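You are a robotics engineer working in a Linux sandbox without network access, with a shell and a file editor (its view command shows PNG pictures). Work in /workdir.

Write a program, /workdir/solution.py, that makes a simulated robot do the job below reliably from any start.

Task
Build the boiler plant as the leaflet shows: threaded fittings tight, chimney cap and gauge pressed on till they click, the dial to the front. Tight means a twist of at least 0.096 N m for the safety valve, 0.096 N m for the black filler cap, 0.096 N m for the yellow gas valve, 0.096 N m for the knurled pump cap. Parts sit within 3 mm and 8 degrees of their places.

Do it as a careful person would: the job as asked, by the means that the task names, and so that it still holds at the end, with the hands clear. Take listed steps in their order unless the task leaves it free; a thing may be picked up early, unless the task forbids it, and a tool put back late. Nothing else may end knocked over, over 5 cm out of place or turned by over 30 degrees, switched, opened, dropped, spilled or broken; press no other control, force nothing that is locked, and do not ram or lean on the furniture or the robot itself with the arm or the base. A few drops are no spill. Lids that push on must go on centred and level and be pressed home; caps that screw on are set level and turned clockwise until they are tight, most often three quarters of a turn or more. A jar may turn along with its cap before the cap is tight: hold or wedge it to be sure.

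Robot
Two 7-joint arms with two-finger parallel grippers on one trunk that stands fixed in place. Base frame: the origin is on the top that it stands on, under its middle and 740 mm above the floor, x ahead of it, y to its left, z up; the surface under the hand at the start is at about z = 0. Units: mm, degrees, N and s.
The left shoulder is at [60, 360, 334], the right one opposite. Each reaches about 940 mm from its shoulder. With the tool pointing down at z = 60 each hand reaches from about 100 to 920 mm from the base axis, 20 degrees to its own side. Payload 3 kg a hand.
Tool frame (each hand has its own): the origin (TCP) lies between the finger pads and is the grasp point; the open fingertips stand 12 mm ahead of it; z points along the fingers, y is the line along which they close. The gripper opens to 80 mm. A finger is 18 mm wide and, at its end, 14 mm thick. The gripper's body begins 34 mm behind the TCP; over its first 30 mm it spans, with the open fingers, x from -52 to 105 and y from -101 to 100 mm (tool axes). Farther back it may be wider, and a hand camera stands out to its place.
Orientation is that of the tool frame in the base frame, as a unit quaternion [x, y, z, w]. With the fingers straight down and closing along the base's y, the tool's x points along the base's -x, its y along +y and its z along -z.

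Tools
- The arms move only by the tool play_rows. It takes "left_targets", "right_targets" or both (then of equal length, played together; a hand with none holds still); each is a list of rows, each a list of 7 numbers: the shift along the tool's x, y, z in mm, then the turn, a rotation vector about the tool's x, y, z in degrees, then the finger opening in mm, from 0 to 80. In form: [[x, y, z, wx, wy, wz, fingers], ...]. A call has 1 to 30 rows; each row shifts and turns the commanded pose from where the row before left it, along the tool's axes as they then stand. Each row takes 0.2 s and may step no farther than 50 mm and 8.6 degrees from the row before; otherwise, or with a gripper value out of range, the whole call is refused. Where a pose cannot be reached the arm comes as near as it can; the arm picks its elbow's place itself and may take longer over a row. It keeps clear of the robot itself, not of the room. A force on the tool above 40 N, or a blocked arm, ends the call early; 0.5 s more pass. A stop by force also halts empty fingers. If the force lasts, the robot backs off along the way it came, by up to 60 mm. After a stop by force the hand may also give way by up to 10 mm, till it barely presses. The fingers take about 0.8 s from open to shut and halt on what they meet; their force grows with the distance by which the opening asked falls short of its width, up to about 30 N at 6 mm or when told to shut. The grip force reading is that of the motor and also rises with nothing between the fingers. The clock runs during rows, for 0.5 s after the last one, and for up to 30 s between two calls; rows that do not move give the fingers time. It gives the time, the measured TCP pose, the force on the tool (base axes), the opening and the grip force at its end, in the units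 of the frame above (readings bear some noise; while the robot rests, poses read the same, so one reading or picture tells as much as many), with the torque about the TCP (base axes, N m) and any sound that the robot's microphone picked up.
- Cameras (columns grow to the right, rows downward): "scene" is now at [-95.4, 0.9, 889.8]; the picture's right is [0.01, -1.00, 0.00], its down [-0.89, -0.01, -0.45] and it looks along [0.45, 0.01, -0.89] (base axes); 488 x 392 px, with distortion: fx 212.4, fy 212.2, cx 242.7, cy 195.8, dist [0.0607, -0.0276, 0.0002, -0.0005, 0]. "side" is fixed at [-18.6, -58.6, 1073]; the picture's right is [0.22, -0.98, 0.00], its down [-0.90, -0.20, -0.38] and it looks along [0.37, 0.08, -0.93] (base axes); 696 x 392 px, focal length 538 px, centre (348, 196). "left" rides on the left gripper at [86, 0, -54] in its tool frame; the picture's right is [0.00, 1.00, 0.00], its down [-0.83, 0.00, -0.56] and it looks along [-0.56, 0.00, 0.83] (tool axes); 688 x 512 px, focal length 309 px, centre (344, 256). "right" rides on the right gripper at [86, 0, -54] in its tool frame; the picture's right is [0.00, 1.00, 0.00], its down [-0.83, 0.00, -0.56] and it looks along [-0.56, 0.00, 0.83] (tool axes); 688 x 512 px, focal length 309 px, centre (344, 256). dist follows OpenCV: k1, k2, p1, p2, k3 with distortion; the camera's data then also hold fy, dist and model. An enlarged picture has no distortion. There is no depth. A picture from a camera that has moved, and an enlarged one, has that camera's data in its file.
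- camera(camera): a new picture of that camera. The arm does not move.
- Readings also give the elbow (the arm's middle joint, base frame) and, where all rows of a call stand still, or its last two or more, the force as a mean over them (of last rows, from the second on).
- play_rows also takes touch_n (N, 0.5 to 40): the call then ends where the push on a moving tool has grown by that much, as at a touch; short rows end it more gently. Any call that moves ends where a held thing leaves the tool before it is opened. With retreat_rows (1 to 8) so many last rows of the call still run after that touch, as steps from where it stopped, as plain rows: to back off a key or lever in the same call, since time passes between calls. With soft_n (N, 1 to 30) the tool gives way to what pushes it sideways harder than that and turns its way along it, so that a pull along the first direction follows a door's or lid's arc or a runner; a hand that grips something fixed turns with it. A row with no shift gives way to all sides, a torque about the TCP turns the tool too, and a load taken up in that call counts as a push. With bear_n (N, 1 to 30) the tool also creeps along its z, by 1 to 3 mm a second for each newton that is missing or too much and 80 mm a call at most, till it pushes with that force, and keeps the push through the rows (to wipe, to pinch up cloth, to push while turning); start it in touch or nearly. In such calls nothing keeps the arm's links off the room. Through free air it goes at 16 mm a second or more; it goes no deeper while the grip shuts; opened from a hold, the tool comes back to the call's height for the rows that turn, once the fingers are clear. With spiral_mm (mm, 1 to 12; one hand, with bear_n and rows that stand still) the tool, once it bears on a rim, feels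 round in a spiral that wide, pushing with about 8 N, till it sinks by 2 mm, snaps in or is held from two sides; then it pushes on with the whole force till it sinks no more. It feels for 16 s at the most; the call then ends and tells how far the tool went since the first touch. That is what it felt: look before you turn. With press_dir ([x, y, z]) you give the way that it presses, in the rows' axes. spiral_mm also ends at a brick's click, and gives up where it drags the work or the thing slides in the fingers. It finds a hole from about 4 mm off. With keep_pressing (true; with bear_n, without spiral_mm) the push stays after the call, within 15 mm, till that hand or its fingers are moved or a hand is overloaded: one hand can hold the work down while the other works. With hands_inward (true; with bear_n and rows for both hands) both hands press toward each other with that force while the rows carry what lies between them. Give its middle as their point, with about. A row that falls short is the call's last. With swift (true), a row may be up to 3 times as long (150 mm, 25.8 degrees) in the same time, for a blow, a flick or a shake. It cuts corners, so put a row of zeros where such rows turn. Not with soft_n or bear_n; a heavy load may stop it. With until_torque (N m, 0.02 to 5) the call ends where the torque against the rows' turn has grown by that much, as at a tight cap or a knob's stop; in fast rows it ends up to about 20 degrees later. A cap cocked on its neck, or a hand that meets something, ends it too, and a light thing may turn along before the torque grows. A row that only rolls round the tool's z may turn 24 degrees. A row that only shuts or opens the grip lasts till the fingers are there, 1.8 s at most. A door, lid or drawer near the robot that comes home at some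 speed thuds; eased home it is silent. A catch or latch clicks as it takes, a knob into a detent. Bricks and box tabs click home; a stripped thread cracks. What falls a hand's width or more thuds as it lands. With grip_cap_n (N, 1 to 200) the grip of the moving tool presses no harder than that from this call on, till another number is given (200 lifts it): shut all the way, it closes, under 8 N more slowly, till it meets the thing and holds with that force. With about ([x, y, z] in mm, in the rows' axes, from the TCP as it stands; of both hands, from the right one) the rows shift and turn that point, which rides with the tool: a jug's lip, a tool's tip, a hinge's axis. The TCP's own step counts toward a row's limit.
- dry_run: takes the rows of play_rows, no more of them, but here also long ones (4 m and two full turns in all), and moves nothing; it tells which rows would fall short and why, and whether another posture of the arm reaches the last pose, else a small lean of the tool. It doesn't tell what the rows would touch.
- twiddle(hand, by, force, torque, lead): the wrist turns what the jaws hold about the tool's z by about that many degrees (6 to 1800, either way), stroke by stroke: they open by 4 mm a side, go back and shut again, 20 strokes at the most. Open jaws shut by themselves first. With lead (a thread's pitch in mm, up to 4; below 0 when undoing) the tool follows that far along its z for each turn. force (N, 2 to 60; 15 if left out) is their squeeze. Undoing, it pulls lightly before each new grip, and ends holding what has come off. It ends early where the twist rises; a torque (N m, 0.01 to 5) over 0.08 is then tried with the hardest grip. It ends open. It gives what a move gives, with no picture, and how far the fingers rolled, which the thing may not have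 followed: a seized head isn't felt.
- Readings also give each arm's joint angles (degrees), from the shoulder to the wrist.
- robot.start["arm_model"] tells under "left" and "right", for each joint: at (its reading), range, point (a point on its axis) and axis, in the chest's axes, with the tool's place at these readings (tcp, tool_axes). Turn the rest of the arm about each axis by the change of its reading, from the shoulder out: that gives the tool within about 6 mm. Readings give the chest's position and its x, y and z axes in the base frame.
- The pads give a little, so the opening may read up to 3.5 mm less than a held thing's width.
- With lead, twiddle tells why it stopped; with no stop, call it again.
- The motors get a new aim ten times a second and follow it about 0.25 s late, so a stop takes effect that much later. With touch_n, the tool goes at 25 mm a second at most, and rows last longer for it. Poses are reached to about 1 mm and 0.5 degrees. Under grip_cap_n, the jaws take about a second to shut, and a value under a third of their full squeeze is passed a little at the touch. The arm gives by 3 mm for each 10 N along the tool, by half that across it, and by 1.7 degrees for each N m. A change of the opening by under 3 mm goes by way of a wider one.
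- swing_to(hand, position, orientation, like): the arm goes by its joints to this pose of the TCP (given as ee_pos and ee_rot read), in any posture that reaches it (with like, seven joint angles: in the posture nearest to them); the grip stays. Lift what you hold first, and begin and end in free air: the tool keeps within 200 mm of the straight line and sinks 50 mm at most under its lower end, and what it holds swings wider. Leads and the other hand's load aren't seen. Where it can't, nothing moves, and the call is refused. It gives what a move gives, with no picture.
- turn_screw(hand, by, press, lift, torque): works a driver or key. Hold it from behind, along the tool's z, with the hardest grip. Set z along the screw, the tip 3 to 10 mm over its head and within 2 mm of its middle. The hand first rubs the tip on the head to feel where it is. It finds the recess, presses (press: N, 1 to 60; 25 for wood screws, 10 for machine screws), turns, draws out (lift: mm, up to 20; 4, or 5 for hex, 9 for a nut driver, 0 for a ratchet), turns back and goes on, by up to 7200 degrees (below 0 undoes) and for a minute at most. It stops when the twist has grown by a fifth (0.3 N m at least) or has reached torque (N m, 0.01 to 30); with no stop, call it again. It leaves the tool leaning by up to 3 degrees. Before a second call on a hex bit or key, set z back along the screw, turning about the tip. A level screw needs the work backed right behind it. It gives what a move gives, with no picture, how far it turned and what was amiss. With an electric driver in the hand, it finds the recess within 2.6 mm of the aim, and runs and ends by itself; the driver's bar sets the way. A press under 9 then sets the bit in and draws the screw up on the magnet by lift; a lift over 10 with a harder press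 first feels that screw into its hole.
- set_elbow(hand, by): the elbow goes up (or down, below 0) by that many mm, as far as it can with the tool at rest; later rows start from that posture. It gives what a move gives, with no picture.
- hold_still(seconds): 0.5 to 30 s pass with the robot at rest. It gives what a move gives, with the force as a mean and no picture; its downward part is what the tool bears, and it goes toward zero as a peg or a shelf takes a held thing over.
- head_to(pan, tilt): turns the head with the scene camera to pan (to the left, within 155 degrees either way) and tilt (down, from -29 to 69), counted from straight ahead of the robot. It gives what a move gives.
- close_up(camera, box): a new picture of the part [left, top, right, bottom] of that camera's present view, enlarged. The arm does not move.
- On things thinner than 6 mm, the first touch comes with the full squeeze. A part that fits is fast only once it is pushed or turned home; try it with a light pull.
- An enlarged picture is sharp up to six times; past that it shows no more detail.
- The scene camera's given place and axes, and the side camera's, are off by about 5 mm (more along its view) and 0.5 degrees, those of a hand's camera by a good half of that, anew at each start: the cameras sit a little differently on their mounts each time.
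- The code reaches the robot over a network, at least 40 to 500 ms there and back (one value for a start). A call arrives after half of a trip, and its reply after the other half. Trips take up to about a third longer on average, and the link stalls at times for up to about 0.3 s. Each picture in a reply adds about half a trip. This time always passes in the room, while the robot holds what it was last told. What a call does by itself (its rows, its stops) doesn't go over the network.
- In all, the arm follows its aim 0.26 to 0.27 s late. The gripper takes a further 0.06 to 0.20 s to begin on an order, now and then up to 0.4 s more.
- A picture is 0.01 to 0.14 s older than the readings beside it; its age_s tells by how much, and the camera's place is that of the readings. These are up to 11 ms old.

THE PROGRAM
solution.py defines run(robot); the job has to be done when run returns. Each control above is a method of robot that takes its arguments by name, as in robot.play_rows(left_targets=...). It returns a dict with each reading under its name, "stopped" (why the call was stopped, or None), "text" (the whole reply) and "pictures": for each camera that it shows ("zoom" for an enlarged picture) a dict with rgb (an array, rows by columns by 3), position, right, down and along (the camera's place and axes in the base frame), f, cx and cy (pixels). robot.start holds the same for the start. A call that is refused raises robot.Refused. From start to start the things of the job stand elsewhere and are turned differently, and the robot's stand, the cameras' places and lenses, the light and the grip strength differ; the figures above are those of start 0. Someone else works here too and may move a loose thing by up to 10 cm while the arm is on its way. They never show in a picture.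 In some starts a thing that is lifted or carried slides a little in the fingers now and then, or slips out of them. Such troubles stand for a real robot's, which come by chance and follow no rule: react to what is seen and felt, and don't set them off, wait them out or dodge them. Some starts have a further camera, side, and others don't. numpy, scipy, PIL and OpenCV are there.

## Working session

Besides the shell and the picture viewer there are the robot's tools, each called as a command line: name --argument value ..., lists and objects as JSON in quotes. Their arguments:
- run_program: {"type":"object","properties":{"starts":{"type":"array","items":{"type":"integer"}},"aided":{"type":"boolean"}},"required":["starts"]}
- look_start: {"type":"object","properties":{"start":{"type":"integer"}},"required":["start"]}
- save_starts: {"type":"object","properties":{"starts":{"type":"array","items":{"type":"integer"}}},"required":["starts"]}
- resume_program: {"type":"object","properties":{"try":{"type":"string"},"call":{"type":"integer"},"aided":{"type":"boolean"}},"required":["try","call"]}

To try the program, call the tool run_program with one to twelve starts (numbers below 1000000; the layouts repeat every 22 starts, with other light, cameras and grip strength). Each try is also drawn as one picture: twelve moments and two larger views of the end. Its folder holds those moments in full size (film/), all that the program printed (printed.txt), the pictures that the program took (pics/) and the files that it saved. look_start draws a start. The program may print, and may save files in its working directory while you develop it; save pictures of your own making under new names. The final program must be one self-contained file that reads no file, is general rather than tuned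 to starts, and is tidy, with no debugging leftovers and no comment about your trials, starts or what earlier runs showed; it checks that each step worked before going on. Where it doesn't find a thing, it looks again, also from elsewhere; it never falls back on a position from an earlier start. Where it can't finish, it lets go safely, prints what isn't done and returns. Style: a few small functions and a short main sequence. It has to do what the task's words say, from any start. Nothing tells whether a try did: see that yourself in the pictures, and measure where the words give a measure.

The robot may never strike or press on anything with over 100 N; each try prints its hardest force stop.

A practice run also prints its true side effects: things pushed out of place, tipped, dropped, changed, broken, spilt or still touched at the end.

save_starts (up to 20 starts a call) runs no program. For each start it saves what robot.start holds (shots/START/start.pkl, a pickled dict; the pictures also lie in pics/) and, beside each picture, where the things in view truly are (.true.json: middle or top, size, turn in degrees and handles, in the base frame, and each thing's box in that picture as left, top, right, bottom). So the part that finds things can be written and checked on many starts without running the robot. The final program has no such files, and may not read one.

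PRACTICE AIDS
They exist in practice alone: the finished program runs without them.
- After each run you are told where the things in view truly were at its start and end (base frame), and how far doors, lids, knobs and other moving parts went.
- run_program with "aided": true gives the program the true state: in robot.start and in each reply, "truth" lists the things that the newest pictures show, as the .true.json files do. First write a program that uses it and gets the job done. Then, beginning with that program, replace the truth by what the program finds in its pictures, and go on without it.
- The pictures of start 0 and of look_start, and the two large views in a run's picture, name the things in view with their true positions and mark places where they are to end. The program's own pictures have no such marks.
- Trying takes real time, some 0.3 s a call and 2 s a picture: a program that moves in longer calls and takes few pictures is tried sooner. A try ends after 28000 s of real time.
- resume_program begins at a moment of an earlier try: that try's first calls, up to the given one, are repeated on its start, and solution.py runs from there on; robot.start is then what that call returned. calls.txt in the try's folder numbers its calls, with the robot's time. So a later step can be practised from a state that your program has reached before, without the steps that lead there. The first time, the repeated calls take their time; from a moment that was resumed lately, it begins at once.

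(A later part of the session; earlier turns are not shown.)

```bash
cd /workdir && cat src/00_head.py src/10_shapes.py src/20_kit.py
```

```text
"""Builds the boiler plant of the leaflet with two arms and their hand cameras."""
import itertools
from collections import Counter, namedtuple
from contextlib import contextmanager, suppress
from functools import cached_property, lru_cache

import cv2
import numpy as np
from scipy.linalg import block_diag
from scipy.spatial.transform import Rotation

cv2.setNumThreads(1)


# ---------------------------------------------------------------- poses (4 x 4 matrices, mm, degrees)

UP = np.array([0.0, 0.0, 1.0])


def unit(v):
    return v / (np.linalg.norm(v, axis=-1, keepdims=True) + 1e-12)


def frame(at=(0, 0, 0), rot=np.eye(3)):
    """The pose, or stack of poses, with this origin and rotation."""
    at, rot = np.asarray(at, float), np.asarray(rot, float)
    T = np.zeros(np.broadcast_shapes(at.shape[:-1], rot.shape[:-2]) + (4, 4))
    T[..., :3, :3], T[..., :3, 3], T[..., 3, 3] = rot, at, 1
    return T


def shift(x=0.0, y=0.0, z=0.0):
    return frame((x, y, z))


def spin(vector):
    """The pose, or stack of poses, turned by a rotation vector."""
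    return frame(rot=Rotation.from_rotvec(np.array(vector, float), degrees=True).as_matrix())


def turn(axis, angle):
    return spin(np.multiply.outer(np.asarray(angle, float), np.eye(3)["xyz".index(axis)]))


def inv(T):
    back = np.swapaxes(T[..., :3, :3], -1, -2)
    return frame(-(back @ T[..., :3, 3:])[..., 0], back)


def carry(T, points):
    """Points given in the frame (or stack of frames) T, in the frame that T is given in."""
    return np.asarray(points) @ np.swapaxes(T[..., :3, :3], -1, -2) + T[..., None, :3, 3]


def rotvec(T):
    return Rotation.from_matrix(T[..., :3, :3]).as_rotvec(degrees=True)


def angle(u, v):
    return np.degrees(np.arccos(np.clip((unit(u) * unit(v)).sum(-1), -1, 1)))


def nudge(T, step, about):
    """T shifted by step[:3] and turned by the rotation vector step[3:] about a point."""
    step = np.asarray(step, float)
    return frame(about + step[..., :3]) @ spin(step[..., 3:]) @ frame(-np.asarray(about)) @ T


def blend(A, B, share):
    """The poses these shares of the way from A to B."""
    share = np.asarray(share, float)[..., None]
    turned = A[..., :3, :3] @ spin(share * rotvec(inv(A) @ B))[..., :3, :3]
    return frame(A[..., :3, 3] + share * (B - A)[..., :3, 3], turned)


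def apart(A, B):
    """The distance and the angle between two poses."""
    return np.linalg.norm((A - B)[..., :3, 3], axis=-1), np.linalg.norm(rotvec(inv(A) @ B), axis=-1)


def repeated(counts):
    """Each index as often as its count says, and the number of each repeat."""
    index = np.repeat(np.arange(len(counts)), counts)
    return index, np.arange(len(index)) - (np.cumsum(counts) - counts)[index]


# ---------------------------------------------------------------- shapes

MATERIALS = "green enamel wood brass copper lagging black steel red blue yellow white paper".split()
GREEN, ENAMEL, WOOD, BRASS, COPPER, LAGGING, BLACK, STEEL, RED, BLUE, YELLOW, WHITE, PAPER = range(len(MATERIALS))
HERE, QUARTER = np.eye(4), turn("z", 90)


def lathe(material, profile, pose=HERE, sides=24):
    """A turned body; the profile lists radius, height, radius, height ... from the bottom up, outside first."""
    r, z = np.reshape(profile, (-1, 2, 1)).astype(float).transpose(1, 0, 2)
    a = (np.arange(sides) + 0.5) * 2 * np.pi / sides
    r = r * (1 / np.cos(np.pi / sides) if sides <= 6 else 1 + 3.3 / sides ** 2)
    return material, carry(pose, np.stack([r * np.cos(a), r * np.sin(a), z + 0 * a], -1))


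def rod(material, radius, low, high, pose=HERE, sides=24, bevel=0.0):
    return lathe(material, [0, low, radius - bevel, low, radius, low + bevel, radius, high - bevel,
                            radius - bevel, high, 0, high] if bevel else
                 [0, low, radius, low, radius, high, 0, high], pose, sides)


def socket(material, radius, low, high, hole, pose=HERE):
    return lathe(material, [0, low, radius, low, radius, high, hole + 1.2, high, hole, high - 1.2,
                            hole, high - 9, 0, high - 9], pose)


def fence(material, half_x, half_y, profile, pose=HERE):
    """A profile of outward offsets and heights, swept round a rectangle."""
    out, z = np.reshape(profile, (-1, 2, 1)).astype(float).transpose(1, 0, 2)
    sx, sy = np.array([[1, -1, -1, 1], [1, 1, -1, -1]])
    return material, carry(pose, np.stack([sx * (half_x + out), sy * (half_y + out), z + 0 * sx], -1))


def block(material, half_x, half_y, low, high, pose=HERE):
    inward = -min(half_x, half_y)
    return fence(material, half_x, half_y, [inward, low, 0, low, 0, high, inward, high], pose)


def sweep(material, radius, poses):
    """A round tube through poses whose z runs along it."""
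    return material, np.concatenate([lathe(material, [radius, 0], T, 12)[1] for T in poses])


def hidden(points, eye, quads):
    """Which points lie behind one of the quads, seen from eye."""
    q, p = (quads - eye).astype("f4"), (points - eye).astype("f4")
    normal = unit(np.cross(q[:, 2] - q[:, 0], q[:, 3] - q[:, 1]))
    level = (normal * q[:, 0]).sum(1)
    q, normal, level = q[level < 0], normal[level < 0], level[level < 0]
    covered = (p - 0.8 * unit(p)) @ normal.T < level - 0.05
    for k in range(4):
        covered &= p @ np.cross(q[:, k], q[:, k - 1] - q[:, k]).T >= 0
    return covered.any(1)


def spread(count):
    """Directions spread evenly over the sphere."""
    z = 1 - (2 * np.arange(count) + 1) / count
    a = np.arange(count) * np.pi * (3 - 5 ** 0.5)
    return np.column_stack([np.sqrt(1 - z * z) * np.cos(a), np.sqrt(1 - z * z) * np.sin(a), z])


SIGHTS = spread(80)


class Shape:
    """A rigid body made of quad grids: its faces, points along its edges and points on its skin."""

    def __init__(self, *pieces):
        quads, materials, edges = [], [], []
        for material, v in pieces:
            w = np.roll(v, -1, 1)
            q = np.stack([v[:-1], w[:-1], w[1:], v[1:]], 2)
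            n = unit(np.cross(q[:, :, 2] - q[:, :, 0], q[:, :, 3] - q[:, :, 1]))
            quads.append(q.reshape(-1, 4, 3))
            materials.append(np.full(len(quads[-1]), material))
            for edge in ([v[1:-1], w[1:-1], n[:-1], n[1:]], [v[:-1], v[1:], np.roll(n, 1, 1), n]):
                edges.append(np.stack(edge, 2).reshape(-1, 4, 3))
        self.quads, self.materials, self.edges = map(np.concatenate, (quads, materials, edges))
        self.corners = np.unique(self.quads.reshape(-1, 3).round(2), axis=0)
        self.middle = (self.corners.min(0) + self.corners.max(0)) / 2
        self.radius = np.linalg.norm(self.corners - self.middle, axis=1).max()

    def on_quads(self, index, u, v):
        a, b, c, d = self.quads[index].transpose(1, 0, 2)
        u, v = u[:, None], v[:, None]
        return (a + (b - a) * u) * (1 - v) + (d + (c - d) * u) * v

    def skin(self, spacing):
        """Points all over the faces, at most this far apart."""
        sides = np.linalg.norm(self.quads - np.roll(self.quads, -1, 1), axis=2)
        nu, nv = np.ceil(np.maximum(sides[:, :2], sides[:, 2:]).T / spacing + 1e-6).astype(int)
        index, k = repeated((nu + 1) * (nv + 1))
        points = self.on_quads(index, k % (nu + 1)[index] / nu[index], k // (nu + 1)[index] / nv[index])
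        cell = np.round(points / (0.6 * spacing)) @ [1e8, 1e4, 1]
        return points[np.unique(cell, return_index=True)[1]].astype("f4")

    def underside(self, spacing):
        """The part of the skin that lies open toward the shape's z, the way that a hand comes down."""
        points = self.skin(spacing)
        eyes = 900 * np.array([(2, 0, 1), (-2, 0, 1), (0, 2, 1), (0, -2, 1)])
        return points[~np.all([hidden(points, eye, self.quads) for eye in eyes], axis=0)]

    @cached_property
    def cloud(self):
        return self.skin(1.0 if self.radius < 100 else 1.9)

    @cached_property
    def dabs(self):
        """Coloured points on the skin, their materials, and the area that each shows toward each of SIGHTS."""
        normal = np.cross(self.quads[:, 2] - self.quads[:, 0], self.quads[:, 3] - self.quads[:, 1]) / 2
        area = np.cumsum(np.linalg.norm(normal, axis=1) * (self.materials != GREEN))
        k = np.arange(260 if self.radius < 150 else 900) + 0.5
        index = np.searchsorted(area, k / len(k) * area[-1])
        points = self.on_quads(index, k * 0.7549 % 1, k * 0.5698 % 1)
        shown = np.maximum(SIGHTS @ unit(normal[index]).T, 0) * area[-1] / len(k)
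        for row, sight in zip(shown, SIGHTS):
            row[row > 0] *= ~hidden(points[row > 0], self.middle + 2000 * sight, self.quads)
        keep = shown.any(0)
        return points[keep].astype("f4"), self.materials[index[keep]], shown[:, keep].astype("f4")

    @cached_property
    def area(self):
        return self.dabs[2].sum(1).mean()

    @cached_property
    def shares(self):
        """How much each material stands out, beside the one that stands out most; rare colours count more."""
        shares = np.bincount(self.dabs[1], self.dabs[2][SIGHTS[:, 2] > 0].sum(0), len(MATERIALS))
        shares[[STEEL, BLUE, YELLOW, WHITE]] *= [0.25, 3, 3, 3]
        return shares / shares.max()

    @cached_property
    def heart(self):
        """The middle of the material that stands out most."""
        return self.dabs[0][self.dabs[1] == self.shares.argmax()].mean(0)

    @cached_property
    def edge_points(self):
        """Points along the edges, the edges' directions, and the normals of the faces on either side."""
        a, b, n1, n2 = self.edges.transpose(1, 0, 2)
        length = np.linalg.norm(b - a, axis=1)
        count = np.ceil(length / (1 + self.radius / 30)).astype(int) * (length > 0.1) * (angle(n1, n2) > 1)
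        index, k = repeated(count)
        return a[index] + (b - a)[index] * ((k + 0.5) / count[index])[:, None], (b - a)[index], n1[index], n2[index]

    def outline(self, eye):
        """Points on the creases and contours that face eye, the directions across them, and which are contours."""
        points, along, n1, n2 = self.edge_points
        ray = unit(points - eye)
        front1, front2 = (n1 * ray).sum(1) < 0, (n2 * ray).sum(1) < 0
        crease, contour = angle(n1, n2) > 33, front1 != front2
        across = unit(np.cross(np.where(crease[:, None], along, np.cross(ray, n1 + n2)), ray))
        keep = contour | crease & front1
        return points[keep], across[keep], contour[keep]


# ---------------------------------------------------------------- the kit

class Thing:
    """Something on the table. Its pose is None until it has been found."""

    def __init__(self, name, *pieces, turns=1):
        self.name, self.shape, self.pose = name, Shape(*pieces), None
        self.twins = turn("z", np.arange(turns) * 360 / turns)

    @property
    def middle(self):
        return carry(self.pose, [self.shape.middle])[0]


class Part(Thing):
    """A part of the plant.

    grips: the pairs of faces that the pads can hold. holder: where its holder on the board has it.
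    seat: the one or two things that it stands on, each with the point there that it comes to.
    depth: how far it goes in or over, and thread: how much of that by turning. finish: "screw" or "click".
    """

    def __init__(self, name, *pieces, grips, seat, depth, thread=0, finish=None, holder=None, turns=24):
        super().__init__(name, *pieces, turns=turns)
        self.grips, self.seat, self.depth, self.thread, self.finish = grips, seat, depth, thread, finish
        self.holder, self.hosts, self.round = holder, [host for host, _ in seat], turns > 2
        self.built = self.fast = False

    @property
    def place(self):
        points = np.array([carry(host.pose, [point])[0] for host, point in self.seat])
        x, y, _ = points[1] - points[0] if len(points) > 1 else PLATE.pose[:3, 0]
        return frame(points.mean(0)) @ turn("z", np.degrees(np.arctan2(y, x)))


def faces(width, low, high, half_breadth=0, turned=HERE, x=0):
    """Pairs of faces to grip: the frame midway (y runs across them), the width, half the height and breadth."""
    return [(shift(x, 0, (low + high) / 2) @ T, width, (high - low) / 2, half_breadth) for T in turned.reshape(-1, 4, 4)]


def stud(material, radius, high):
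    return lathe(material, [0, 0, radius - 1, 0, radius, 1, radius, high, 0, high], sides=16)


def nut(across, low, high, pose=HERE):
    return rod(BRASS, across / 2, low, high, pose, 6, 0.8)


def saddle(name, x):
    return Part(name, block(BLACK, 9.85, 29.75, 0, 34), lathe(STEEL, [3, 34, 3, 44.3, 1.5, 46, 0, 46], sides=16),
                grips=faces(19.7, 1, 33, 16, QUARTER) + faces(59.5, 1, 33, 9), seat=[(PLATE, (x, 45, 8))], depth=6, turns=2)


def pipe(name, colour, half, seat, holder):
    pieces = [rod(colour, 5.95, 9.7 - half, half - 9.7, shift(z=36) @ turn("y", 90))]
    for side in (HERE, turn("z", 180)):
        leg = side @ shift(half)
        bend = [leg @ shift(-8.9, 0, 27.1) @ turn("y", -a) @ shift(8.9) for a in (0, 22.5, 45, 67.5, 90)]
        pieces += [lathe(BRASS, [0, 0, 1.75, 0, 2.85, 1, 2.85, 8], leg, 16), nut(11.4, 7.65, 16, leg),
                   sweep(COPPER, 2.46, [leg @ shift(z=15)] + bend + [bend[-1] @ shift(z=2)])]
    grips = faces(11.9, 36, 36, half - 10, turn("x", np.add.outer([0, 90], range(-26, 27, 13)).ravel())) + faces(11.4, 8, 15.5, 3, QUARTER, half)
    return Part(name, *pieces, grips=grips + faces(2 * half + 4.9, 17, 28, 0, QUARTER), seat=seat, depth=8,
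                holder=holder @ QUARTER, turns=2)


def boiler_pieces():
    along = shift(z=28.4) @ turn("y", 90)
    pieces = [rod(LAGGING, 28.45, -81.7, 81.7, along, 36), socket(COPPER, 6.3, 0.8, 13.6, 3.5, shift(-19, -39.1)),
              rod(COPPER, 3.5, 15, 35, shift(-19, 0, 7.7) @ turn("x", 90), 12)]
    pieces += [lathe(BRASS, [28.4, x - 2.5, 28.75, x - 2.5, 28.75, x + 2.5, 28.4, x + 2.5], along, 36)
               for x in (-79.1, -46, 28, 79.1)]
    for end in (HERE, turn("z", 180)):
        pieces += [lathe(COPPER, [28, 81.7, 28, 88, 26, 90, 0, 90], end @ along, 36),
                   block(BRASS, 8, 19.85, 0, 4, end @ shift(88.2)), block(BRASS, 4.2, 14, 4, 11.4, end @ shift(88.2)),
                   lathe(BRASS, [3.35, 0, 9.5, 0, 9.5, 4.2, 3.35, 4.2, 3.35, 0], end @ shift(102))]
    for x, r in ((-68, 9), (9, 10)):
        pieces += [lathe(BRASS, [14, 52, 14, 58.9, r, 58.9], shift(x)),
                   lathe(COPPER, [r, 58.9, r, 70.1, r - 2.3, 72.4, 0, 72.4], shift(x))]
    return pieces + [socket(COPPER, 7.8, 55, 65.7, hole, shift(x)) for x, hole in ((-28, 4.3), (45, 4.3), (76, 3.85))]


RIM = [3.67, 8, 3.67, 13.7, 1.4, 13.7, 0, 12.3, 0, 8]
POCKETS = [(-102, 45, 10.45, 30.45), (102, 45, 10.45, 30.45), (0, 45, 66.45, 17.45), (-90, -54.1, 25.45, 25.45),
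           (25, -58, 52.45, 12.45)]
RINGS = [(-125, 85, 4.2), (-125, 25, 4.2), (-55, 85, 3.8), (-55, 25, 4.2), (-55, -35, 3.9), (31, -92, 5.2),
         (35, 91.5, 3.2), (35, 38.5, 3.2), (115, 87, 3.2), (115, 23, 3.2), (115, -33, 3.2), (115, -77, 3.2)]
PAGE = shift(0, -75, 5.5) @ turn("x", 60) @ shift(y=150)

PLATE = Thing("bedplate", block(ENAMEL, 139.4, 89.3, 0, 7.6), block(BRASS, 35, 6, 7.9, 8.1, shift(65, -14)),
              *[fence(STEEL, a, b, RIM, shift(x, y)) for x, y, a, b in POCKETS],
              lathe(STEEL, np.add(RIM, [22.4, 0] * 5), shift(113.2, -58), 48))
BOARD = Thing("plain board", block(WOOD, 164.6, 119.55, 0, 10))
RACK = Thing("board with holders", block(WOOD, 164.6, 119.55, 0, 10),
             *[lathe(WOOD, [r + 5.7, 10, r + 5.7, 18.2, r, 18.2, r, 10], shift(x, y), 16) for x, y, r in RINGS])
LEAFLET = Thing("leaflet", fence(PAPER, 211, 150, [0, -1, 0, 0, -150, 0], PAGE), block(GREEN, 211, 150, -4, -1, PAGE),
                block(GREEN, 211, 78, 0, 4))

LEFT_SADDLE, RIGHT_SADDLE = saddle("left saddle", -102), saddle("right saddle", 102)
BURNER = Part("burner", fence(BRASS, 65.5, 16.8, [-16.8, 0, 0, 0, 0, 19.7, -4, 19.7]),
              block(WHITE, 61.1, 13.2, 19.7, 19.9), socket(BRASS, 6.3, 7, 47.6, 3.5, shift(-56, -46.1)),
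              rod(BRASS, 3.9, 16, 41, shift(-56, 0, 11.8) @ turn("x", 90), 12),
              grips=faces(33.6, 1, 19, 25), seat=[(PLATE, (0, 45, 8))], depth=6, turns=1)
BOILER = Part("boiler", *boiler_pieces(), grips=faces(56.9, 28.4, 28.4, 20),
              seat=[(LEFT_SADDLE, (0, 0, 34)), (RIGHT_SADDLE, (0, 0, 34))], depth=12, turns=1)
FILLER = Part("filler cap", stud(STEEL, 3.9, 6.9),
              lathe(BLACK, [0, 6.9, 8.6, 6.9, 9.65, 7.9, 9.65, 18.8, 8.35, 20.2, 0, 20.2]),
              grips=faces(19.3, 8, 18.8), seat=[(BOILER, (45, 0, 58.8))], depth=7, thread=3, finish="screw",
              holder=shift(-125, 25, 11.3))
SAFETY = Part("safety valve", stud(BRASS, 4, 6.7), nut(16, 6.7, 17.2), rod(STEEL, 1.25, 37, 43, sides=12),
              lathe(BRASS, [6, 17.2, 6, 33.2, 6.9, 33.2, 6.9, 37.1, 0, 37.1]),
              grips=faces(13.8, 27, 37) + faces(15.6, 7.5, 16.5), seat=[(BOILER, (-28, 0, 59))], depth=7, thread=3, finish="screw",
              holder=shift(-125, 85, 11.5))
DIAL = shift(z=41.2) @ turn("x", 90)
GAUGE = Part("gauge", stud(BRASS, 3.5, 8), nut(14.4, 8, 16.3), lathe(BRASS, [4, 16.3, 4, 25.5], sides=16),
             lathe(BRASS, [0, -7, 15, -7, 16.4, -5.6, 16.4, 4, 16.9, 4, 16.9, 6.4, 15, 6.4], DIAL, 32),
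             lathe(WHITE, [15, 6.4, 0, 6.4], DIAL, 32),
             grips=faces(13.4, 31, 52, 10) + faces(33.4, 41.2, 41.2, 6, turn("y", range(-50, 51, 25)) @ QUARTER), seat=[(BOILER, (76, 0, 57.3))],
             depth=8, finish="click", holder=shift(-55, 85, 10.2), turns=1)
CHIMNEY = Part("chimney", lathe(BLACK, [9.3, 0, 11.9, 0, 11.9, 52.1, 10.5, 52.1, 10.5, 59, 9.5, 60, 8.5, 60, 9.3, 0]),
               grips=faces(23.8, 26, 52), seat=[(BOILER, (-68, 0, 58.9))], depth=13.5)
DOME = Part("dome", lathe(BRASS, [0, 14, 10.4, 14, 10.4, 0, 15, 0] + [
    v for a in np.radians(range(0, 91, 15)) for v in (15 * np.cos(a), 18.3 + 11.8 * np.sin(a))]),
    grips=faces(30, 1, 19), seat=[(BOILER, (9, 0, 58.9))], depth=13.5)
CHIMNEY_CAP = Part("chimney cap", lathe(COPPER, [11, 0, 13.4, 0, 13.4, 9.25, 15.3, 12.2, 15.3, 13.2, 12, 14.15,
                                                 11, 14.15, 11, 0]),
                   grips=faces(30.6, 9, 14), seat=[(CHIMNEY, (0, 0, 52.1))], depth=8, finish="click")
WATER = Part("water tank", lathe(BLUE, [0, 0, 22, 0, 22, 35, 20, 37.6, 6, 40], sides=36),
             socket(BRASS, 6.3, 39, 47.6, 3.5), grips=faces(44, 12, 35), seat=[(PLATE, (113.2, -58, 8))], depth=6)
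PUMP = Part("pump", block(COPPER, 51.8, 11.8, 0, 19), socket(COPPER, 7.2, 19, 28.7, 4, shift(-8)),
            socket(COPPER, 8.4, 19, 41.5, 5.35, shift(21)),
            *[socket(COPPER, 6.3, 19, 47.6, 3.45, shift(x)) for x in (-44, 44)],
            grips=faces(23.6, 1, 18.5, 25) + faces(37.7, 25, 41.5, 0, QUARTER, 31.45),
            seat=[(PLATE, (25, -58, 8))], depth=6, turns=1)
GAS = Part("gas tank", block(RED, 24.8, 24.8, 0, 6), lathe(RED, [23, 6, 23, 43.3, 20, 48.5, 7, 53], sides=36),
           socket(BRASS, 7.85, 51, 60.5, 4.3), socket(BRASS, 6.3, 29.7, 47.6, 3.5, shift(34)),
           rod(BRASS, 3.1, 22, 29, shift(z=33.2) @ turn("y", 90), 12),
           grips=faces(46, 8, 43, 0, turn("z", range(-60, 61, 15))), seat=[(PLATE, (-90, -54.1, 8))],
           depth=6, turns=1)
WING = Part("wing valve", stud(STEEL, 3.55, 7.4), rod(STEEL, 6.1, 7.4, 19, bevel=1.05), grips=faces(12.2, 8.5, 18) + faces(7.1, 1, 7),
            seat=[(PUMP, (-8, 0, 20.7))], depth=8, holder=shift(-55, -35, 10.8))
PUMP_CAP = Part("pump cap", lathe(BRASS, [0, 22, 7.6, 22, 7.6, 0, 11.4, 0, 11.4, 12.3, 11.7, 12.3, 11.7, 23.5,
                                          10.5, 25.2, 0, 25.2]),
                grips=faces(23.4, 8, 23.5), seat=[(PUMP, (-8, 0, 19))], depth=21.5, thread=4.7, finish="screw")
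GAS_VALVE = Part("gas valve", stud(BRASS, 4, 6.6), nut(13, 6.6, 14.1), lathe(STEEL, [3.4, 14.1, 3.4, 21.1], sides=16),
                 lathe(YELLOW, [0, 21.1, 10.6, 21.1, 11.7, 22.1, 11.7, 29.4, 10.35, 30.7, 0, 30.7]),
                 grips=faces(23.4, 22, 29.4), seat=[(GAS, (0, 0, 53.9))], depth=7, thread=3, finish="screw",
                 holder=shift(-55, 25, 11.6))
RAM = Part("pump ram", stud(STEEL, 5, 30.2), lathe(BLACK, [5, 30.2, 8, 33.2, 8, 43.3, 6.5, 46.3, 0, 46.3]),
           grips=faces(16, 33.2, 43.3), seat=[(PUMP, (21, 0, 19))], depth=22.5, holder=shift(31, -92, 10))
GAS_PIPE = pipe("yellow pipe", YELLOW, 26.5, [(GAS, (34, 0, 40)), (BURNER, (-56, -46.1, 40))], shift(35, 65, 10.6))
FEED_PIPE = pipe("white pipe", WHITE, 32, [(PUMP, (-44, 0, 40)), (BOILER, (-19, -39.1, 6))], shift(115, 55, 10.6))
WATER_PIPE = pipe("blue pipe", BLUE, 22, [(PUMP, (44, 0, 40)), (WATER, (0, 0, 40))], shift(115, -55, 10.6))

FURNITURE = [BOARD, RACK, LEAFLET, PLATE]
PARTS = [LEFT_SADDLE, RIGHT_SADDLE, BURNER, BOILER, FILLER, SAFETY, CHIMNEY, DOME, GAUGE, CHIMNEY_CAP, PUMP, WATER,
         GAS, WING, PUMP_CAP, GAS_VALVE, RAM, GAS_PIPE, FEED_PIPE, WATER_PIPE]


def standing():
    """The things whose places on the table are known."""
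    return [thing for thing in FURNITURE + PARTS if thing.pose is not None]


def loose():
    return [part for part in PARTS if part.pose is not None and not part.built]


@contextmanager
def posed(poses):
    """For a thought's length, parts have these poses; afterwards all are as they were."""
    before = [part.pose for part in PARTS]
    for part, pose in poses.items():
        part.pose = pose
    yield
    for part, pose in zip(PARTS, before):
        part.pose = pose
```

```bash
cd /workdir && cat src/25_room.py src/40_arm.py
```

```text
# ---------------------------------------------------------------- room to move

LENS = shift(86, 0, -54) @ turn("y", -34) @ turn("z", 90)
PALM = Shape(block(WHITE, 18, 96, -44, -34), block(WHITE, 20, 102, -101, -40), block(BLACK, 12, 17, -77, -41, shift(-41)))
WRIST = Shape(block(BLACK, 14, 22, -12.5, 12.5, shift(91, 0, -63) @ turn("y", -33)), rod(WHITE, 46, -160, -101),
              block(BLACK, 34, 15, -97, -76, shift(54)), block(WHITE, 32, 45, -146, -104, shift(y=-45)))
FINGER = Shape(block(BLACK, 9, 7.35, -6, 12, shift(y=7.35)), block(WHITE, 10, 6.5, -14, -4, shift(y=14.5)),
               block(WHITE, 10.5, 7.25, -34, -14, shift(y=19.25)))
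BODY_POINTS = np.concatenate([PALM.underside(6), WRIST.underside(10)])
SWEPT_POINTS = np.concatenate([BODY_POINTS, PALM.underside(14) - 40 * UP, WRIST.underside(16) - 40 * UP])
FINGER_POINTS = FINGER.underside(3.5)
POSTS = np.array([(60, 360, 80), (60, -360, 80), (10, 290, 70), (10, -290, 70), (0, 0, 62)])
POST_GAP = 22
POST_BALLS = np.array([(x, y, z, r) for x, y, r in POSTS for z in range(15, 100 if x == 10 else 400, 50)])
BENCH = np.array([[70, -680], [725, 760]])
MARGINS = np.array([0, 1, 2, 3, 5, 8, 13, 20])
CORNER, EXTENT = np.array([-250, -900]), np.array([1150, 1800])


def finger_poses(opening):
    return turn("z", [0, 180]) @ shift(y=opening / 2)


def finger_points(opening):
    return carry(finger_poses(opening), FINGER_POINTS).reshape(-1, 3)


def hand_points(opening):
    return np.concatenate([BODY_POINTS, finger_points(opening)])


def post_room(points, posts=POSTS):
    """How far the nearest of these points stays from the robot's own posts."""
    return np.min([np.hypot(points[..., 0] - x, points[..., 1] - y).min(-1) - r for x, y, r in posts], axis=0)


def wall_room(balls):
    """How far the nearest of these balls stays from the wall behind the table."""
    return BENCH[1, 0] + 12 - (balls[..., 0] + balls[..., 3]).max(-1)


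@lru_cache(60)
def height_patch(shape, pose):
    """A body from above: its first cell, and for each margin its height (in quarter mm) within that margin."""
    points = carry(np.reshape(pose, (4, 4)), shape.cloud)
    cells = np.clip(np.round(points[:, :2] - CORNER).astype(int), 25, EXTENT - 26)
    first = cells.min(0) - 22
    layers = [np.zeros(cells.max(0) - first + 23, np.int16)]
    np.maximum.at(layers[0], tuple((cells - first).T), (4 * points[:, 2]).astype(np.int16))
    layers[0] = cv2.morphologyEx(layers[0], cv2.MORPH_CLOSE, np.ones((3, 3), np.uint8))
    for r in np.diff(MARGINS):
        layers.append(cv2.dilate(layers[-1], cv2.getStructuringElement(cv2.MORPH_ELLIPSE, (2 * r + 1, 2 * r + 1))))
    return first, np.stack(layers, -1)


class Relief:
    """The table from above, with the things found on it and a least height for what is not known yet."""

    def __init__(self, without=(), more=(), floor=0):
        self.heights = np.full((*EXTENT, len(MARGINS)), 4 * floor, np.int16)
        for thing, pose in [(t, t.pose) for t in standing() if t not in without] + list(more):
            (x, y), patch = height_patch(thing.shape, tuple(pose.ravel().round(3)))
            part = self.heights[x:x + len(patch), y:y + patch.shape[1]]
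            np.maximum(part, patch, out=part)
        self.heights = self.heights.reshape(-1, len(MARGINS))

    def cells(self, points):
        x, y = (np.clip(points[..., k] + (0.5 - CORNER[k]), 0, EXTENT[k] - 1).astype(np.int32) for k in (0, 1))
        return x * EXTENT[1] + y

    def depth(self, points, margin=-1):
        """How far each point lies under the tops within a margin of it."""
        return self.heights[self.cells(points), margin] / 4 - points[..., 2]

    def room(self, poses, points):
        """For each pose, how near (up to the widest margin) the nearest of the points that it carries comes."""
        room, points = np.full(len(poses), float(MARGINS[-1])), points.astype("f4")
        for first in range(0, len(poses), 100):
            moved = carry(poses[first:first + 100].astype("f4"), points)
            which, k = np.nonzero(self.depth(moved) > -MARGINS[-1])
            near = moved[which, k]
            above = near[:, 2:] - self.heights[self.cells(near)] / np.float32(4)
            np.minimum.at(room, first + which, np.minimum(above, MARGINS).max(1))
        return room


# ---------------------------------------------------------------- the arms

ARMS, READINGS = [], {}
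TOOL_DOWN, HUB = turn("y", 180), np.array([420, 0])


class Trouble(Exception):
    """A step did not work out."""


class Lost(Trouble):
    """A thing is no longer where it was known to be; its pose tells where to begin looking."""

    def __init__(self, thing):
        super().__init__(f"the {thing.name} is not where it was")
        self.thing = thing


def paced(path, step=45):
    """Poses along a path, a row apart, eased at both ends."""
    far, turned = apart(path[:-1], path[1:])
    way = np.r_[0, np.cumsum(np.maximum(far / step, turned / 8) + 1e-6)]
    count = np.arange(int(way[-1]) + 3) + 0.5
    pace = np.minimum(np.minimum(count, count[::-1]), 2)
    at = np.interp(np.cumsum(pace) / pace.sum() * way[-1], way, np.arange(len(path)))
    k = np.minimum(at.astype(int), len(path) - 2)
    return blend(path[k], path[k + 1], at - k)


def ball_gap(balls, others):
    """The least gap between each set of balls (x, y, z, radius) and some others."""
    between = np.linalg.norm(balls[..., None, :3] - others[:, :3], axis=-1) - balls[..., None, 3] - others[:, 3]
    return between.min((-1, -2))


class Arm:
    """One arm with its gripper and camera, and the part that it holds (with that part's pose in the hand)."""

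    def __init__(self, robot, side):
        model, chest = robot.start["arm_model"][side], np.array(robot.start["chest position"])
        self.robot, self.side, self.opening, self.load, self.hold = robot, side, 80.0, None, None
        self.sign = 1 if side == "left" else -1
        self.zero, (self.low, self.high) = np.array(model["at"]), np.transpose(model["range"])
        self.joints, self.axes = model["point"] + chest, unit(np.array(model["axis"]))
        self.tool, self.mount = frame(model["tcp"] + chest, np.transpose(model["tool_axes"])), HERE
        self.home = shift(370, 580 * self.sign, 360) @ turn("z", 35 * self.sign) @ TOOL_DOWN
        self.refused, self.trail = [], self.pose[None]

    def reads(self, name):
        return np.array(READINGS[f"{self.side}_{name}"], float)

    @property
    def pose(self):
        return frame(self.reads("ee_pos"), Rotation.from_quat(self.reads("ee_rot")).as_matrix())

    @property
    def other(self):
        return ARMS[ARMS[0] is self]

    @property
    def parked(self):
        return apart(self.pose, self.home)[0] < 20

    def links(self, angles):
        """How each link has moved from the model's posture at these joint angles."""
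        turned = spin(((angles - self.zero)[..., None] * self.axes).reshape(-1, 3)).reshape(-1, 7, 4, 4)
        links = frame(self.joints) @ turned @ frame(-self.joints)
        for k in range(1, 7):
            links[:, k] = links[:, k - 1] @ links[:, k]
        return links

    def solve(self, poses):
        """Joint angles for each pose, and their strain: 0 is easy, from 10 on the pose is out of reach."""
        toward = poses[:, :3, 3] - 207 * poses[:, :3, 2] - self.joints[0]
        bearing = np.degrees(np.arctan2(toward[:, 1], toward[:, 0]))
        upright = poses[:, :2, 1] * [-1, 1] - poses[:, 1::-1, 0]
        roll = (self.sign * (np.degrees(np.arctan2(*upright.T)) - bearing) + 225) % 360 - 225
        easy = np.column_stack([-self.sign * bearing, np.tile([5, 0, 120, 0, 60], (len(poses), 1)), roll.clip(-200, 110)])
        angles = easy.copy()
        for left in range(14, -1, -1):
            links = self.links(angles)
            tool = links[:, 6] @ self.tool
            miss = np.c_[(poses - tool)[:, :3, 3] / 7, rotvec(poses @ inv(tool))]
            axes, points = ((links[..., :3, :3] @ v[..., None])[..., 0] for v in (self.axes, self.joints))
            lever = np.radians(np.cross(axes, tool[:, None, :3, 3] - points - links[..., :3, 3])) / 7
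            rates = np.concatenate([lever, axes], 2)
            ease = (easy - angles) * [0.1, 0, 0.3, 0, 0.1, 0, 0] * (left > 4)
            pull = np.linalg.solve(rates.transpose(0, 2, 1) @ rates + 0.003 * np.eye(6),
                                   miss[..., None] - rates.transpose(0, 2, 1) @ ease[..., None])
            step = (rates @ pull)[..., 0] + ease
            angles = (angles + step / np.maximum(abs(step).max(1, keepdims=True) / 25, 1)).clip(self.low + 3, self.high - 3)
        spare = np.minimum(angles - self.low, self.high - angles)
        spare[:, 3] = np.minimum(spare[:, 3], angles[:, 3] - 30)
        strain = (np.maximum(1 - spare / 20, 0) ** 2).sum(1) * 8 + (angles[:, [2, 4]] ** 2).sum(1) / 8000
        return angles, strain + 100 * (np.linalg.norm(miss, axis=1) > 0.3)

    def balls(self, angles):
        """Balls (x, y, z, radius) that fill out the arm: upper arm, forearm, wrist, then the hand."""
        links = self.links(angles)
        joints = (links[..., :3, :3] @ self.joints[..., None])[..., 0] + links[..., :3, 3]
        chain = np.array([[2, 2, 0, 0], [0, 4, 0, 0], [0, 0, 4, 0], [0, 0, 3, 1], [0, 0, 2, 2], [0, 0, 1, 3], [0, 0, 0, 4]])
        hand = carry(links[:, 6] @ self.tool, [(0, 0, -205), (0, 0, -135), (0, -62, -90), (0, 62, -70), (0, 0, -70),
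                                               (88, 0, -66), (0, -35, -12), (0, 35, -12)])
        centres = np.concatenate([chain / 4 @ joints[:, [1, 2, 3, 4]], hand], 1)
        radii = [75, 75, 75, 70, 70, 70, 70, 62, 52, 62, 52, 52, 32, 34, 34]
        return np.concatenate([centres, np.broadcast_to(np.c_[radii], (len(links), len(radii), 1))], 2)

    @property
    def body(self):
        return self.balls(self.reads("joint angles"))[0]

    @property
    def solids(self):
        return [(PALM, self.pose)] + [(FINGER, pose) for pose in self.pose @ finger_poses(self.reads("opening"))]

    def strain(self, poses, relief):
        """Joint angles and strain for each pose, counting how near the arm comes to things, the wall and the robot."""
        angles, strain = self.solve(poses)
        balls = self.balls(angles)
        around = balls[:, 2:8, None, :3] + balls[:, 2:8, None, 3:] * spread(14)
        posts = post_room(around[:, -1]) - 10
        shoulder = ball_gap(balls, np.array([[*self.other.joints[1], 138]]))
        strain += np.maximum(24 - np.min([posts, shoulder, wall_room(balls)], axis=0), 0) / 3
        for pose in self.refused[-15:]:
            far, turned = apart(poses, pose)
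            strain += 12 * np.exp(-(far / 40) ** 2 - (turned / 20) ** 2)
        return angles, strain + np.maximum(relief.depth(around).max((1, 2)) + 20, 0) / 2

    def rows(self, poses):
        steps = inv(np.concatenate([[self.pose], poses[:-1]])) @ poses
        return np.c_[steps[:, :3, 3], rotvec(steps), np.full(len(steps), self.opening)].tolist()

    def play(self, rows, **options):
        """Plays rows of any number; tells why they stopped, if they did."""
        for first in range(0, len(rows), 30):
            READINGS.update(self.robot.play_rows(**{f"{self.side}_targets": rows[first:first + 30]}, **options))
            note_play(self, rows, options)  # dev
            part = self.load
            if part and part.finish == "click" and "snap" in READINGS["text"]:
                part.fast = True
            if part and self.reads("opening") < 2:
                self.load, part.pose = None, self.pose @ self.hold
                raise Lost(part)
            if READINGS["stopped"]:
                return READINGS["stopped"]

    def follow(self, poses, **options):
        return self.play(self.rows(poses), **options)

    def go(self, goal, step=45, **options):
        """Moves straight to a pose."""
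        return self.follow(paced(np.array([self.pose, goal]), step), **options)

    def grip(self, opening, **options):
        self.opening = float(opening)
        self.play([[0.0] * 6 + [self.opening]], **options)
        return self.reads("opening")

    def route(self, goal, relief, pull, start=None):
        """A way to a pose: up, across clear of the posts and all else, drawn toward the table's middle, and down."""
        now = self.reads("joint angles") if start is None else self.solve(start[None])[0][0]
        start, share = self.pose if start is None else start, np.linspace(-0.15, 1.15, 66).clip(0, 1)
        angles = now + share[:, None] * (self.solve(goal[None])[0] - now)
        path = self.links(angles)[:, 6] @ self.tool
        path = path @ blend(inv(path[0]) @ start, inv(path[-1]) @ goal, share)
        points, inward = hand_points(self.opening), HUB - path[:, :2, 3]
        if self.load:
            points = np.concatenate([points, carry(self.hold, self.load.shape.cloud[::10])])
        push = np.outer(np.maximum(25 - wall_room(self.balls(angles)), 0), [-1, 0])
        push += pull * inward / np.linalg.norm(inward, axis=1, keepdims=True).clip(200)
        for post in POSTS[[0, 1, -1]]:
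            room = post_room(carry(path, points[::6]), [post])
            push += unit(path[:, :2, 3] - post[:2]) * np.maximum(65 - room, 0)[:, None]
        path[:, :2, 3] += push * np.interp(np.arange(66), [0, 7, 58, 65], [0, 1, 1, 0])[:, None]
        moved = carry(path, points)
        lowest = 30 if self.load else 80
        height = path[:, 2, 3] + np.maximum(relief.depth(moved) + 16, lowest - moved[..., 2]).max(1).clip(0)
        path[:, 2, 3] = np.minimum(np.maximum.accumulate(height), np.maximum.accumulate(height[::-1])[::-1])
        legs = [np.array([start, path[0]]), path, np.array([path[-1], goal])]
        return np.concatenate([paced(leg) for leg in legs if leg is path or apart(*leg)[0] > 0.5])

    def way_to(self, goal, relief, beyond=(), before=()):
        """The most direct way to a pose that the robot says it could go, after some poses and on to some others."""
        for pull in (0, 70, 150):
            path = self.route(goal, relief, pull, *before[-1:])
            rows = self.rows(np.array([*before, *path[::-(len(path) // 27 + 1)][::-1], *beyond]))
            reply = self.robot.dry_run(**{f"{self.side}_targets": rows})["text"]
            note_dry(self, reply, [goal, *beyond][-1], len(rows), pull)  # dev
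            if "short" not in reply:
                return path
        self.refused.append([goal, *beyond][-1])
        return None

    def drive(self, path):
        """Follows a way, if there is one, and tells whether it got to its end; if not, it goes back."""
        if path is None:
            return False
        self.trail = np.array([self.pose, *path])
        stopped = self.follow(path)
        note("travel", self.side, *apart(self.pose, path[-1]), self.reads("joint angles").round())  # dev
        if not stopped and np.less(apart(self.pose, path[-1]), (12, 3)).all():
            return True
        self.withdraw()
        self.refused.append(path[-1])
        return False

    def withdraw(self):
        """Goes back the way that it last came."""
        far, turned = apart(self.trail, self.pose)
        self.follow(paced(np.array([self.pose, *self.trail[np.argmin(far + 5 * turned)::-1]])))

    def park(self, relief):
        """Goes to its own side, high over the table; where no way leads there, it first goes back."""
        if not self.parked and not self.drive(self.way_to(self.home, relief)):
            self.withdraw()
            self.follow(self.route(self.home, relief, 70))
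```

```bash
cd /workdir && cat src/60_grasp.py
```

```text
# ---------------------------------------------------------------- choosing grasps

Grasp = namedtuple("Grasp", "cost arm pose width opening goal stroke", defaults=[None, 0])
Goal = namedtuple("Goal", "pose hosts depth finish")
RELEASE, BARRED = np.array([0, 5]), 100
CHANCE = np.random.default_rng(1)


def ticks(half, step):
    return np.arange(-(half // step), half // step + 1) * step


def firmness(on_pad):
    """How widely (mm) a pad bears on a face, given by its points (x, z) from the pad's middle."""
    weight = np.clip((9 - abs(on_pad).max(2)) / 4, 0, 1)[..., None]
    share = weight / (weight.sum(1, keepdims=True) + 1e-6)
    scatter = ((share * on_pad ** 2).sum(1) - (share * on_pad).sum(1) ** 2).sum(1)
    return np.minimum(np.sqrt(scatter + 0.5), 4.5) * weight.max((1, 2))


def pad_places(face, points, width):
    """Where (x, z) the pads can close on a face with the hand clear of these points; how firm, also after a slide."""
    size, out = np.linalg.norm(face, axis=1).max(), abs(points[:, 1]) - width / 2
    across = ticks(size + 7, 1.3 + size / 12)
    aside = abs(points[:, 0] - across[:, None])
    fingers = (aside < 10.5) & (out > 0.6) & (out < 34)
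    deepest = np.where(fingers, points[:, 2] - 13, np.where(aside < 20, points[:, 2] + 33.2, 99)).min(1)
    places = np.stack(np.broadcast_arrays(across[:, None], np.minimum(across - 3, deepest[:, None])), -1).reshape(-1, 2)
    on_pad = face[:, ::2] - places[:, None] - [0, 3]
    return places, firmness(on_pad), firmness(on_pad + [0, 7])


@lru_cache(None)
def holds(part):
    """Tool poses, in a part's frame, that hold it: each with its width, its flaw and a number for its direction."""
    found, skin = [], part.shape.skin(1.5 + part.shape.radius / 40)
    for (centre, width, high, broad), tilt in itertools.product(part.grips, range(-175, 181, 5)):
        turned = turn("y", tilt) @ TOOL_DOWN
        face = [(x, 0, z) for x in ticks(broad, 1 + broad / 6) for z in ticks(high, 1 + high / 8)]
        places, firm, slid = pad_places(carry(inv(turned), face), carry(inv(centre @ turned), skin), width)
        places, firm = places[firm > 0.8], (0.7 * firm + 0.3 * np.minimum(firm, slid))[firm > 0.8]
        tools = turned @ frame(np.insert(places, 1, 0, axis=1))
        flaw = 7 / firm + abs(tools[:, 0, 3]) * (0.05 + part.shape.area / 15000) + max(width - 66, 0) / 4
        drawn_back = tools[:, :3, 3] * -np.sign(turned[:3, 2].round(3))
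        better = (drawn_back >= drawn_back[:, None] - 1).all(2) & (flaw < flaw[:, None] + 0.03)
        rank = flaw - 0.02 * drawn_back.sum(1) + np.arange(len(flaw)) * 1e-7
        keep = ~(better & (rank < rank[:, None])).any(1)
        for flip in (0,) if part.round else (0, 180):
            found.append(np.broadcast_arrays(width, flaw[keep], len(found)) + (centre @ tools[keep] @ turn("z", flip),))
    return [np.concatenate(column) for column in zip(*found)]


def lean_costs(poses, tools, widths):
    """For each hold (rows) and each pose of the part (columns), what the tool's lean costs; the table bars some."""
    x, y, z, height = np.moveaxis(poses[:, 2] @ tools, 2, 0)
    lowest = np.minimum.reduce([12 * z - 9 * abs(x) - (widths[:, None] / 2 + 17) * abs(y),
                                -36 * z - 18 * abs(x) - 99 * abs(y), 100 * x - 50 * z - 22 * abs(y)])
    return 4 * (1 + z) + 2 * abs(x) + 5 * abs(y) + BARRED * ((z > -0.35) | (height + lowest < 0.9))


def reach_costs(poses, tools, leans, kinds, relief):
    """These lean costs plus the strain, for each arm; holds of one direction count alike."""
    k, t = np.nonzero(leans < BARRED)
    _, first, same = np.unique(kinds[k] * len(poses) + t, return_index=True, return_inverse=True)
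    costs = np.array([leans, leans])
    for arm, cost in zip(ARMS, costs if len(k) else []):
        strain = arm.strain(poses[t[first]] @ tools[k[first]], relief)[1][same]
        cost[k, t] += strain + BARRED * (strain > 8)
    return costs


def room_costs(tools, openings, relief, wanted=True):
    """For each wanted tool pose, what the nearness of things to the hand costs, with its fingers at these openings."""
    room, free = np.zeros(len(tools)), np.ones(len(tools), bool) & wanted
    fingers = np.concatenate([finger_points(opening) for opening in openings])
    room[free] = relief.room(tools[free], fingers)
    near = (room > 0.9) & (post_room(tools[:, None, :3, 3]) < 150)
    if near.any():
        room[near] = np.minimum(room[near], post_room(carry(tools[near], np.r_[fingers, BODY_POINTS][::2])) - POST_GAP)
    room[room > 0.9] = np.minimum(room[room > 0.9], 0.6 * relief.room(tools[room > 0.9], SWEPT_POINTS) + 0.2)
    return np.where(room > 0.9, 5 / room.clip(0.9), BARRED)


def with_room_to_turn(costs, goal):
    """Costs of stances round a part's axis, raised for a part to be screwed where the hand can't turn clockwise."""
    ahead = [np.roll(costs, k, -1).clip(0, 12) for k in range(costs.shape[-1] // 6 + 1)]
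    return costs + (np.mean(np.maximum.accumulate(ahead), axis=0) - ahead[0]) / 2 * (goal.finish == "screw")


def plan(part, goal, limit, relief, whim):
    """The cheapest grasp under a limit with which an arm can take a part to a goal."""
    twins = turn("z", np.degrees(np.arctan2(part.pose[2, 1], part.pose[2, 0])) * part.round) @ part.twins
    (widths, flaws, kinds, tools), both = holds(part), (part.pose @ twins, goal.pose() @ part.twins)
    leans = [lean_costs(poses, tools, widths) for poses in both]
    keep = flaws + leans[0].min(1) + leans[1].min(1) + 2 < limit
    widths, flaws, kinds, tools = widths[keep], flaws[keep], kinds[keep], tools[keep]
    taking, setting = (reach_costs(poses, tools, lean[keep], kinds, relief) for poses, lean in zip(both, leans))
    taking += flaws[:, None] + whim * CHANCE.random((2, kinds.max(initial=0) + 1, len(twins)))[:, kinds]
    floors, best, budget = (taking.min(2) + setting.min(2)).min(0) + 1.5, None, 600
    for k in np.argsort(floors):
        budget -= 10 if best else 1
        if floors[k] > limit or budget < 0:
            break
        room = room_costs(both[1] @ tools[k], widths[k] + RELEASE, relief, setting[:, k].min(0) < limit)
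        costs = taking[:, k] + with_room_to_turn(setting[:, k] + room, goal).min(1, keepdims=True)
        for opening in np.minimum(widths[k] + [16, 7], 80):
            total = costs + 8 / (opening - widths[k])
            total += room_costs(both[0] @ tools[k], [opening], relief, total.min(0) < limit)
            side, twin = np.unravel_index(total.argmin(), total.shape)
            if total.min() < limit:
                limit = total.min()
                best = Grasp(limit, ARMS[side], twins[twin] @ tools[k], widths[k], opening, goal)
    return best


def first_plan(part, goals, whim=0):
    """The cheapest grasp toward the first of these goals that there is one for."""
    relief = Relief([part])
    return next(filter(None, (plan(part, goal, limit + whim, relief, whim) for goal in goals for limit in (7, 30))), None)


def turning_grasp(part, whim):
    """The grasp that gives a part on its thread the longest and safest strokes."""
    (widths, flaws, kinds, tools), relief = holds(part), Relief([part])
    stances, strokes = shift(*part.pose[:2, 3], part.place[2, 3]) @ turn("z", range(0, -360, -3)), np.arange(3, 112, 3)
    flaws = flaws + whim * CHANCE.random(len(flaws)) + 4 * (widths.max() - widths)
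    leans = lean_costs(stances, tools, widths) + flaws[:, None]
    best, limit = None, 40

    def totals(costs):
        worst = np.maximum.accumulate([np.roll(costs, -k, -1) for k in range(len(strokes) + 1)])[1:]
        return worst.T + 150 / strokes

    for k in np.argsort(leans[:, 0]):
        if leans[k, 0] + 3 > limit:
            break
        costs = leans[k] + room_costs(stances @ tools[k], widths[k] + RELEASE, relief)
        for arm in ARMS if totals(costs).min() < limit - 0.3 else []:
            strain = arm.strain(stances @ tools[k], relief)[1]
            total = totals(costs + strain + BARRED * (strain > 8))
            if total.min() < limit:
                (stance, stroke), limit = np.unravel_index(total.argmin(), total.shape), total.min()
                pose = inv(part.pose) @ stances[stance] @ tools[k]
                best = Grasp(limit, arm, pose, widths[k], widths[k] + RELEASE[1], stroke=strokes[stroke])
    return best


def final_goal(part):
    return Goal(lambda: shift(z=part.thread) @ part.place, part.hosts, part.depth - part.thread, part.finish)


def holder_goals(part):
    """The part's holder, if it has one, that is free, and the part does not stand upright in or near it."""
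    if part.holder is None or apart(frame(part.pose[:3, 3]), frame((RACK.pose @ part.holder)[:3, 3]))[0] < 6 * part.pose[2, 2]:
        return []
    free = Relief([part, RACK]).depth(carry(RACK.pose @ part.holder, part.shape.cloud), 3).max() < 0
    return [Goal(lambda: RACK.pose @ part.holder, [RACK], 8, None)] * int(free)


def free_spots(part):
    """Three flat spots with room round them for the hand, between the boards' outer ends, and out of the way."""
    ends = np.concatenate([carry(board.pose, board.shape.corners)[:, 1] for board in (BOARD, RACK)])
    spots = bench_grid(15, (200, ends.min()), (570, min(ends.max(), BENCH[1, 1] - 70))).reshape(-1, 3)
    relief, ring = Relief([part]), bench_grid(12, (-132, -132), (133, 133)).reshape(-1, 3)
    spots[:, 2] = relief.depth(spots, 0)
    reach, heights = np.linalg.norm(ring, axis=1), relief.depth(spots[:, None] + ring, 5)
    cost = np.sqrt((np.maximum(heights + 10 - reach / 20, 0) ** 2).mean(1)) + abs(spots - [350, 0, 0]).sum(1) / 100
    under = relief.depth(spots[:, None] + (part.shape.radius + 3) * np.r_[SIGHTS, SIGHTS / 2] * [1, 1, 0], 0)
    cost += BARRED * ((abs(under) > 0.6).any(1) | (spots[:, 2] > 11)) + np.maximum(170 - post_room(spots[:, None]), 0) / 5
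    cost += BARRED * (abs(carry(inv(PLATE.pose), spots)) < np.add([160, 110, 99], part.shape.radius)).all(1)
    for awaited in {*loose()[:1]} - {part}:
        cost += np.maximum(280 - np.linalg.norm(spots - awaited.middle, axis=1), 0) / 8
    for _ in range(3):
        spot = spots[cost.argmin()]
        if cost.min() < BARRED:
            yield spot
        cost += BARRED * (np.linalg.norm(spots - spot, axis=1) < 130)


def table_goals(part):
    """Poses at free spots for a part: upright ones, then lying ones, or for one on its head, tipping ones."""
    spots, lying = list(free_spots(part)), SIDES[2:{1: 6, 2: 4}.get(len(part.twins), 3)]
    lying = turn("y", 120) if part.pose[2, 2] < -0.8 else lying[np.argmax(lying[:, 2, :3] @ part.pose[2, :3])]
    for side in [HERE] if part.pose[2, 2] > 0.8 else [HERE, lying]:
        for spot, heading in itertools.product(spots, [0] if part.round and side is HERE else range(0, 360, 45)):
            pose = turn("z", heading) @ side @ frame(-part.shape.middle)
            pose = frame(spot - UP * carry(pose, part.shape.corners)[:, 2].min()) @ pose
            yield Goal(lambda pose=pose: pose, [], 0, None)


def leads_on(part, goal):
    """Whether a part that has come to this goal could go on to its place or its holder, or be stood up."""
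    with posed({part: goal.pose()}):
        upright = itertools.islice(table_goals(part), 0 if part.pose[2, 2] > 0.8 else 2)
        return first_plan(part, [final_goal(part), *holder_goals(part), *upright])


def grasp_aside(part, whim=0):
    """The grasp that takes a part to its holder or to a free spot, where it can be taken afresh."""
    steps = (first_plan(part, [goal], whim) for goal in itertools.chain(holder_goals(part), table_goals(part)))
    return next((step for step in steps if step and (step.goal.hosts or part.pose[2, 2] < -0.8 or leads_on(part, step.goal))), None)


def next_grasp(part, whim):
    return first_plan(part, [final_goal(part)], whim) or grasp_aside(part, whim)


def stance(arm, part, hold, opening, goal, relief):
    """The turn about its axis with which a part so held is best set at a goal, followed by the tool's pose on it."""
    tools = (turn("z", range(0, 360, 5)) if part.round else part.twins) @ inv(hold)
    poses = goal.pose() @ tools
    costs = room_costs(poses, opening + RELEASE, relief) + arm.strain(poses, relief)[1] + 5 * abs(poses[:, 2, 1])
    return tools[with_room_to_turn(costs, goal).argmin()] @ hold


def blockers(part, whim):
    """Loose parts that keep the hand from a part: of its nearest neighbours, as few as will do."""
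    others = sorted(set(loose()) - {part}, key=lambda each: apart(each.pose, part.pose)[0] - each.shape.radius)
    for count in (1, 3, 6, len(others)):
        poses = {each: each.pose for each in others[:count]}
        with posed(dict.fromkeys(poses)):
            grasp, relief = next_grasp(part, whim), Relief([part])
        if grasp:
            twist = stance(grasp.arm, part, inv(grasp.pose), grasp.width, grasp.goal, relief)
            tools = np.array([part.pose, grasp.goal.pose() @ twist]) @ grasp.pose
            alone = [Relief(standing(), [item]) for item in poses.items()]
            costs = [(room_costs(tools, [grasp.opening], one) + grasp.arm.strain(tools, one)[1]).sum() for one in alone]
            least = (room_costs(tools, [grasp.opening], Relief(standing())) + grasp.arm.strain(tools, Relief(standing()))[1]).sum()
            return [each for each, cost in zip(poses, costs) if cost > least + 4] or [others[np.argmax(costs)]]
    return []


def in_the_way(part):
    """Whether a loose part lies on the bedplate, or so near that the plant would shut it in."""
    x, y, _ = abs(carry(inv(PLATE.pose) @ part.pose, part.shape.corners)).T
    gap = np.maximum(x - 140, y - 90).min()
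    if not 5 < gap < 110:
        return gap <= 5
    with posed({}):
        for each in PARTS[:PARTS.index(part)]:
            each.pose = each.pose if each.built else each.place
        way_out = first_plan(part, [final_goal(part), *itertools.islice(table_goals(part), 1)])
    return not way_out or way_out.cost > 20
```

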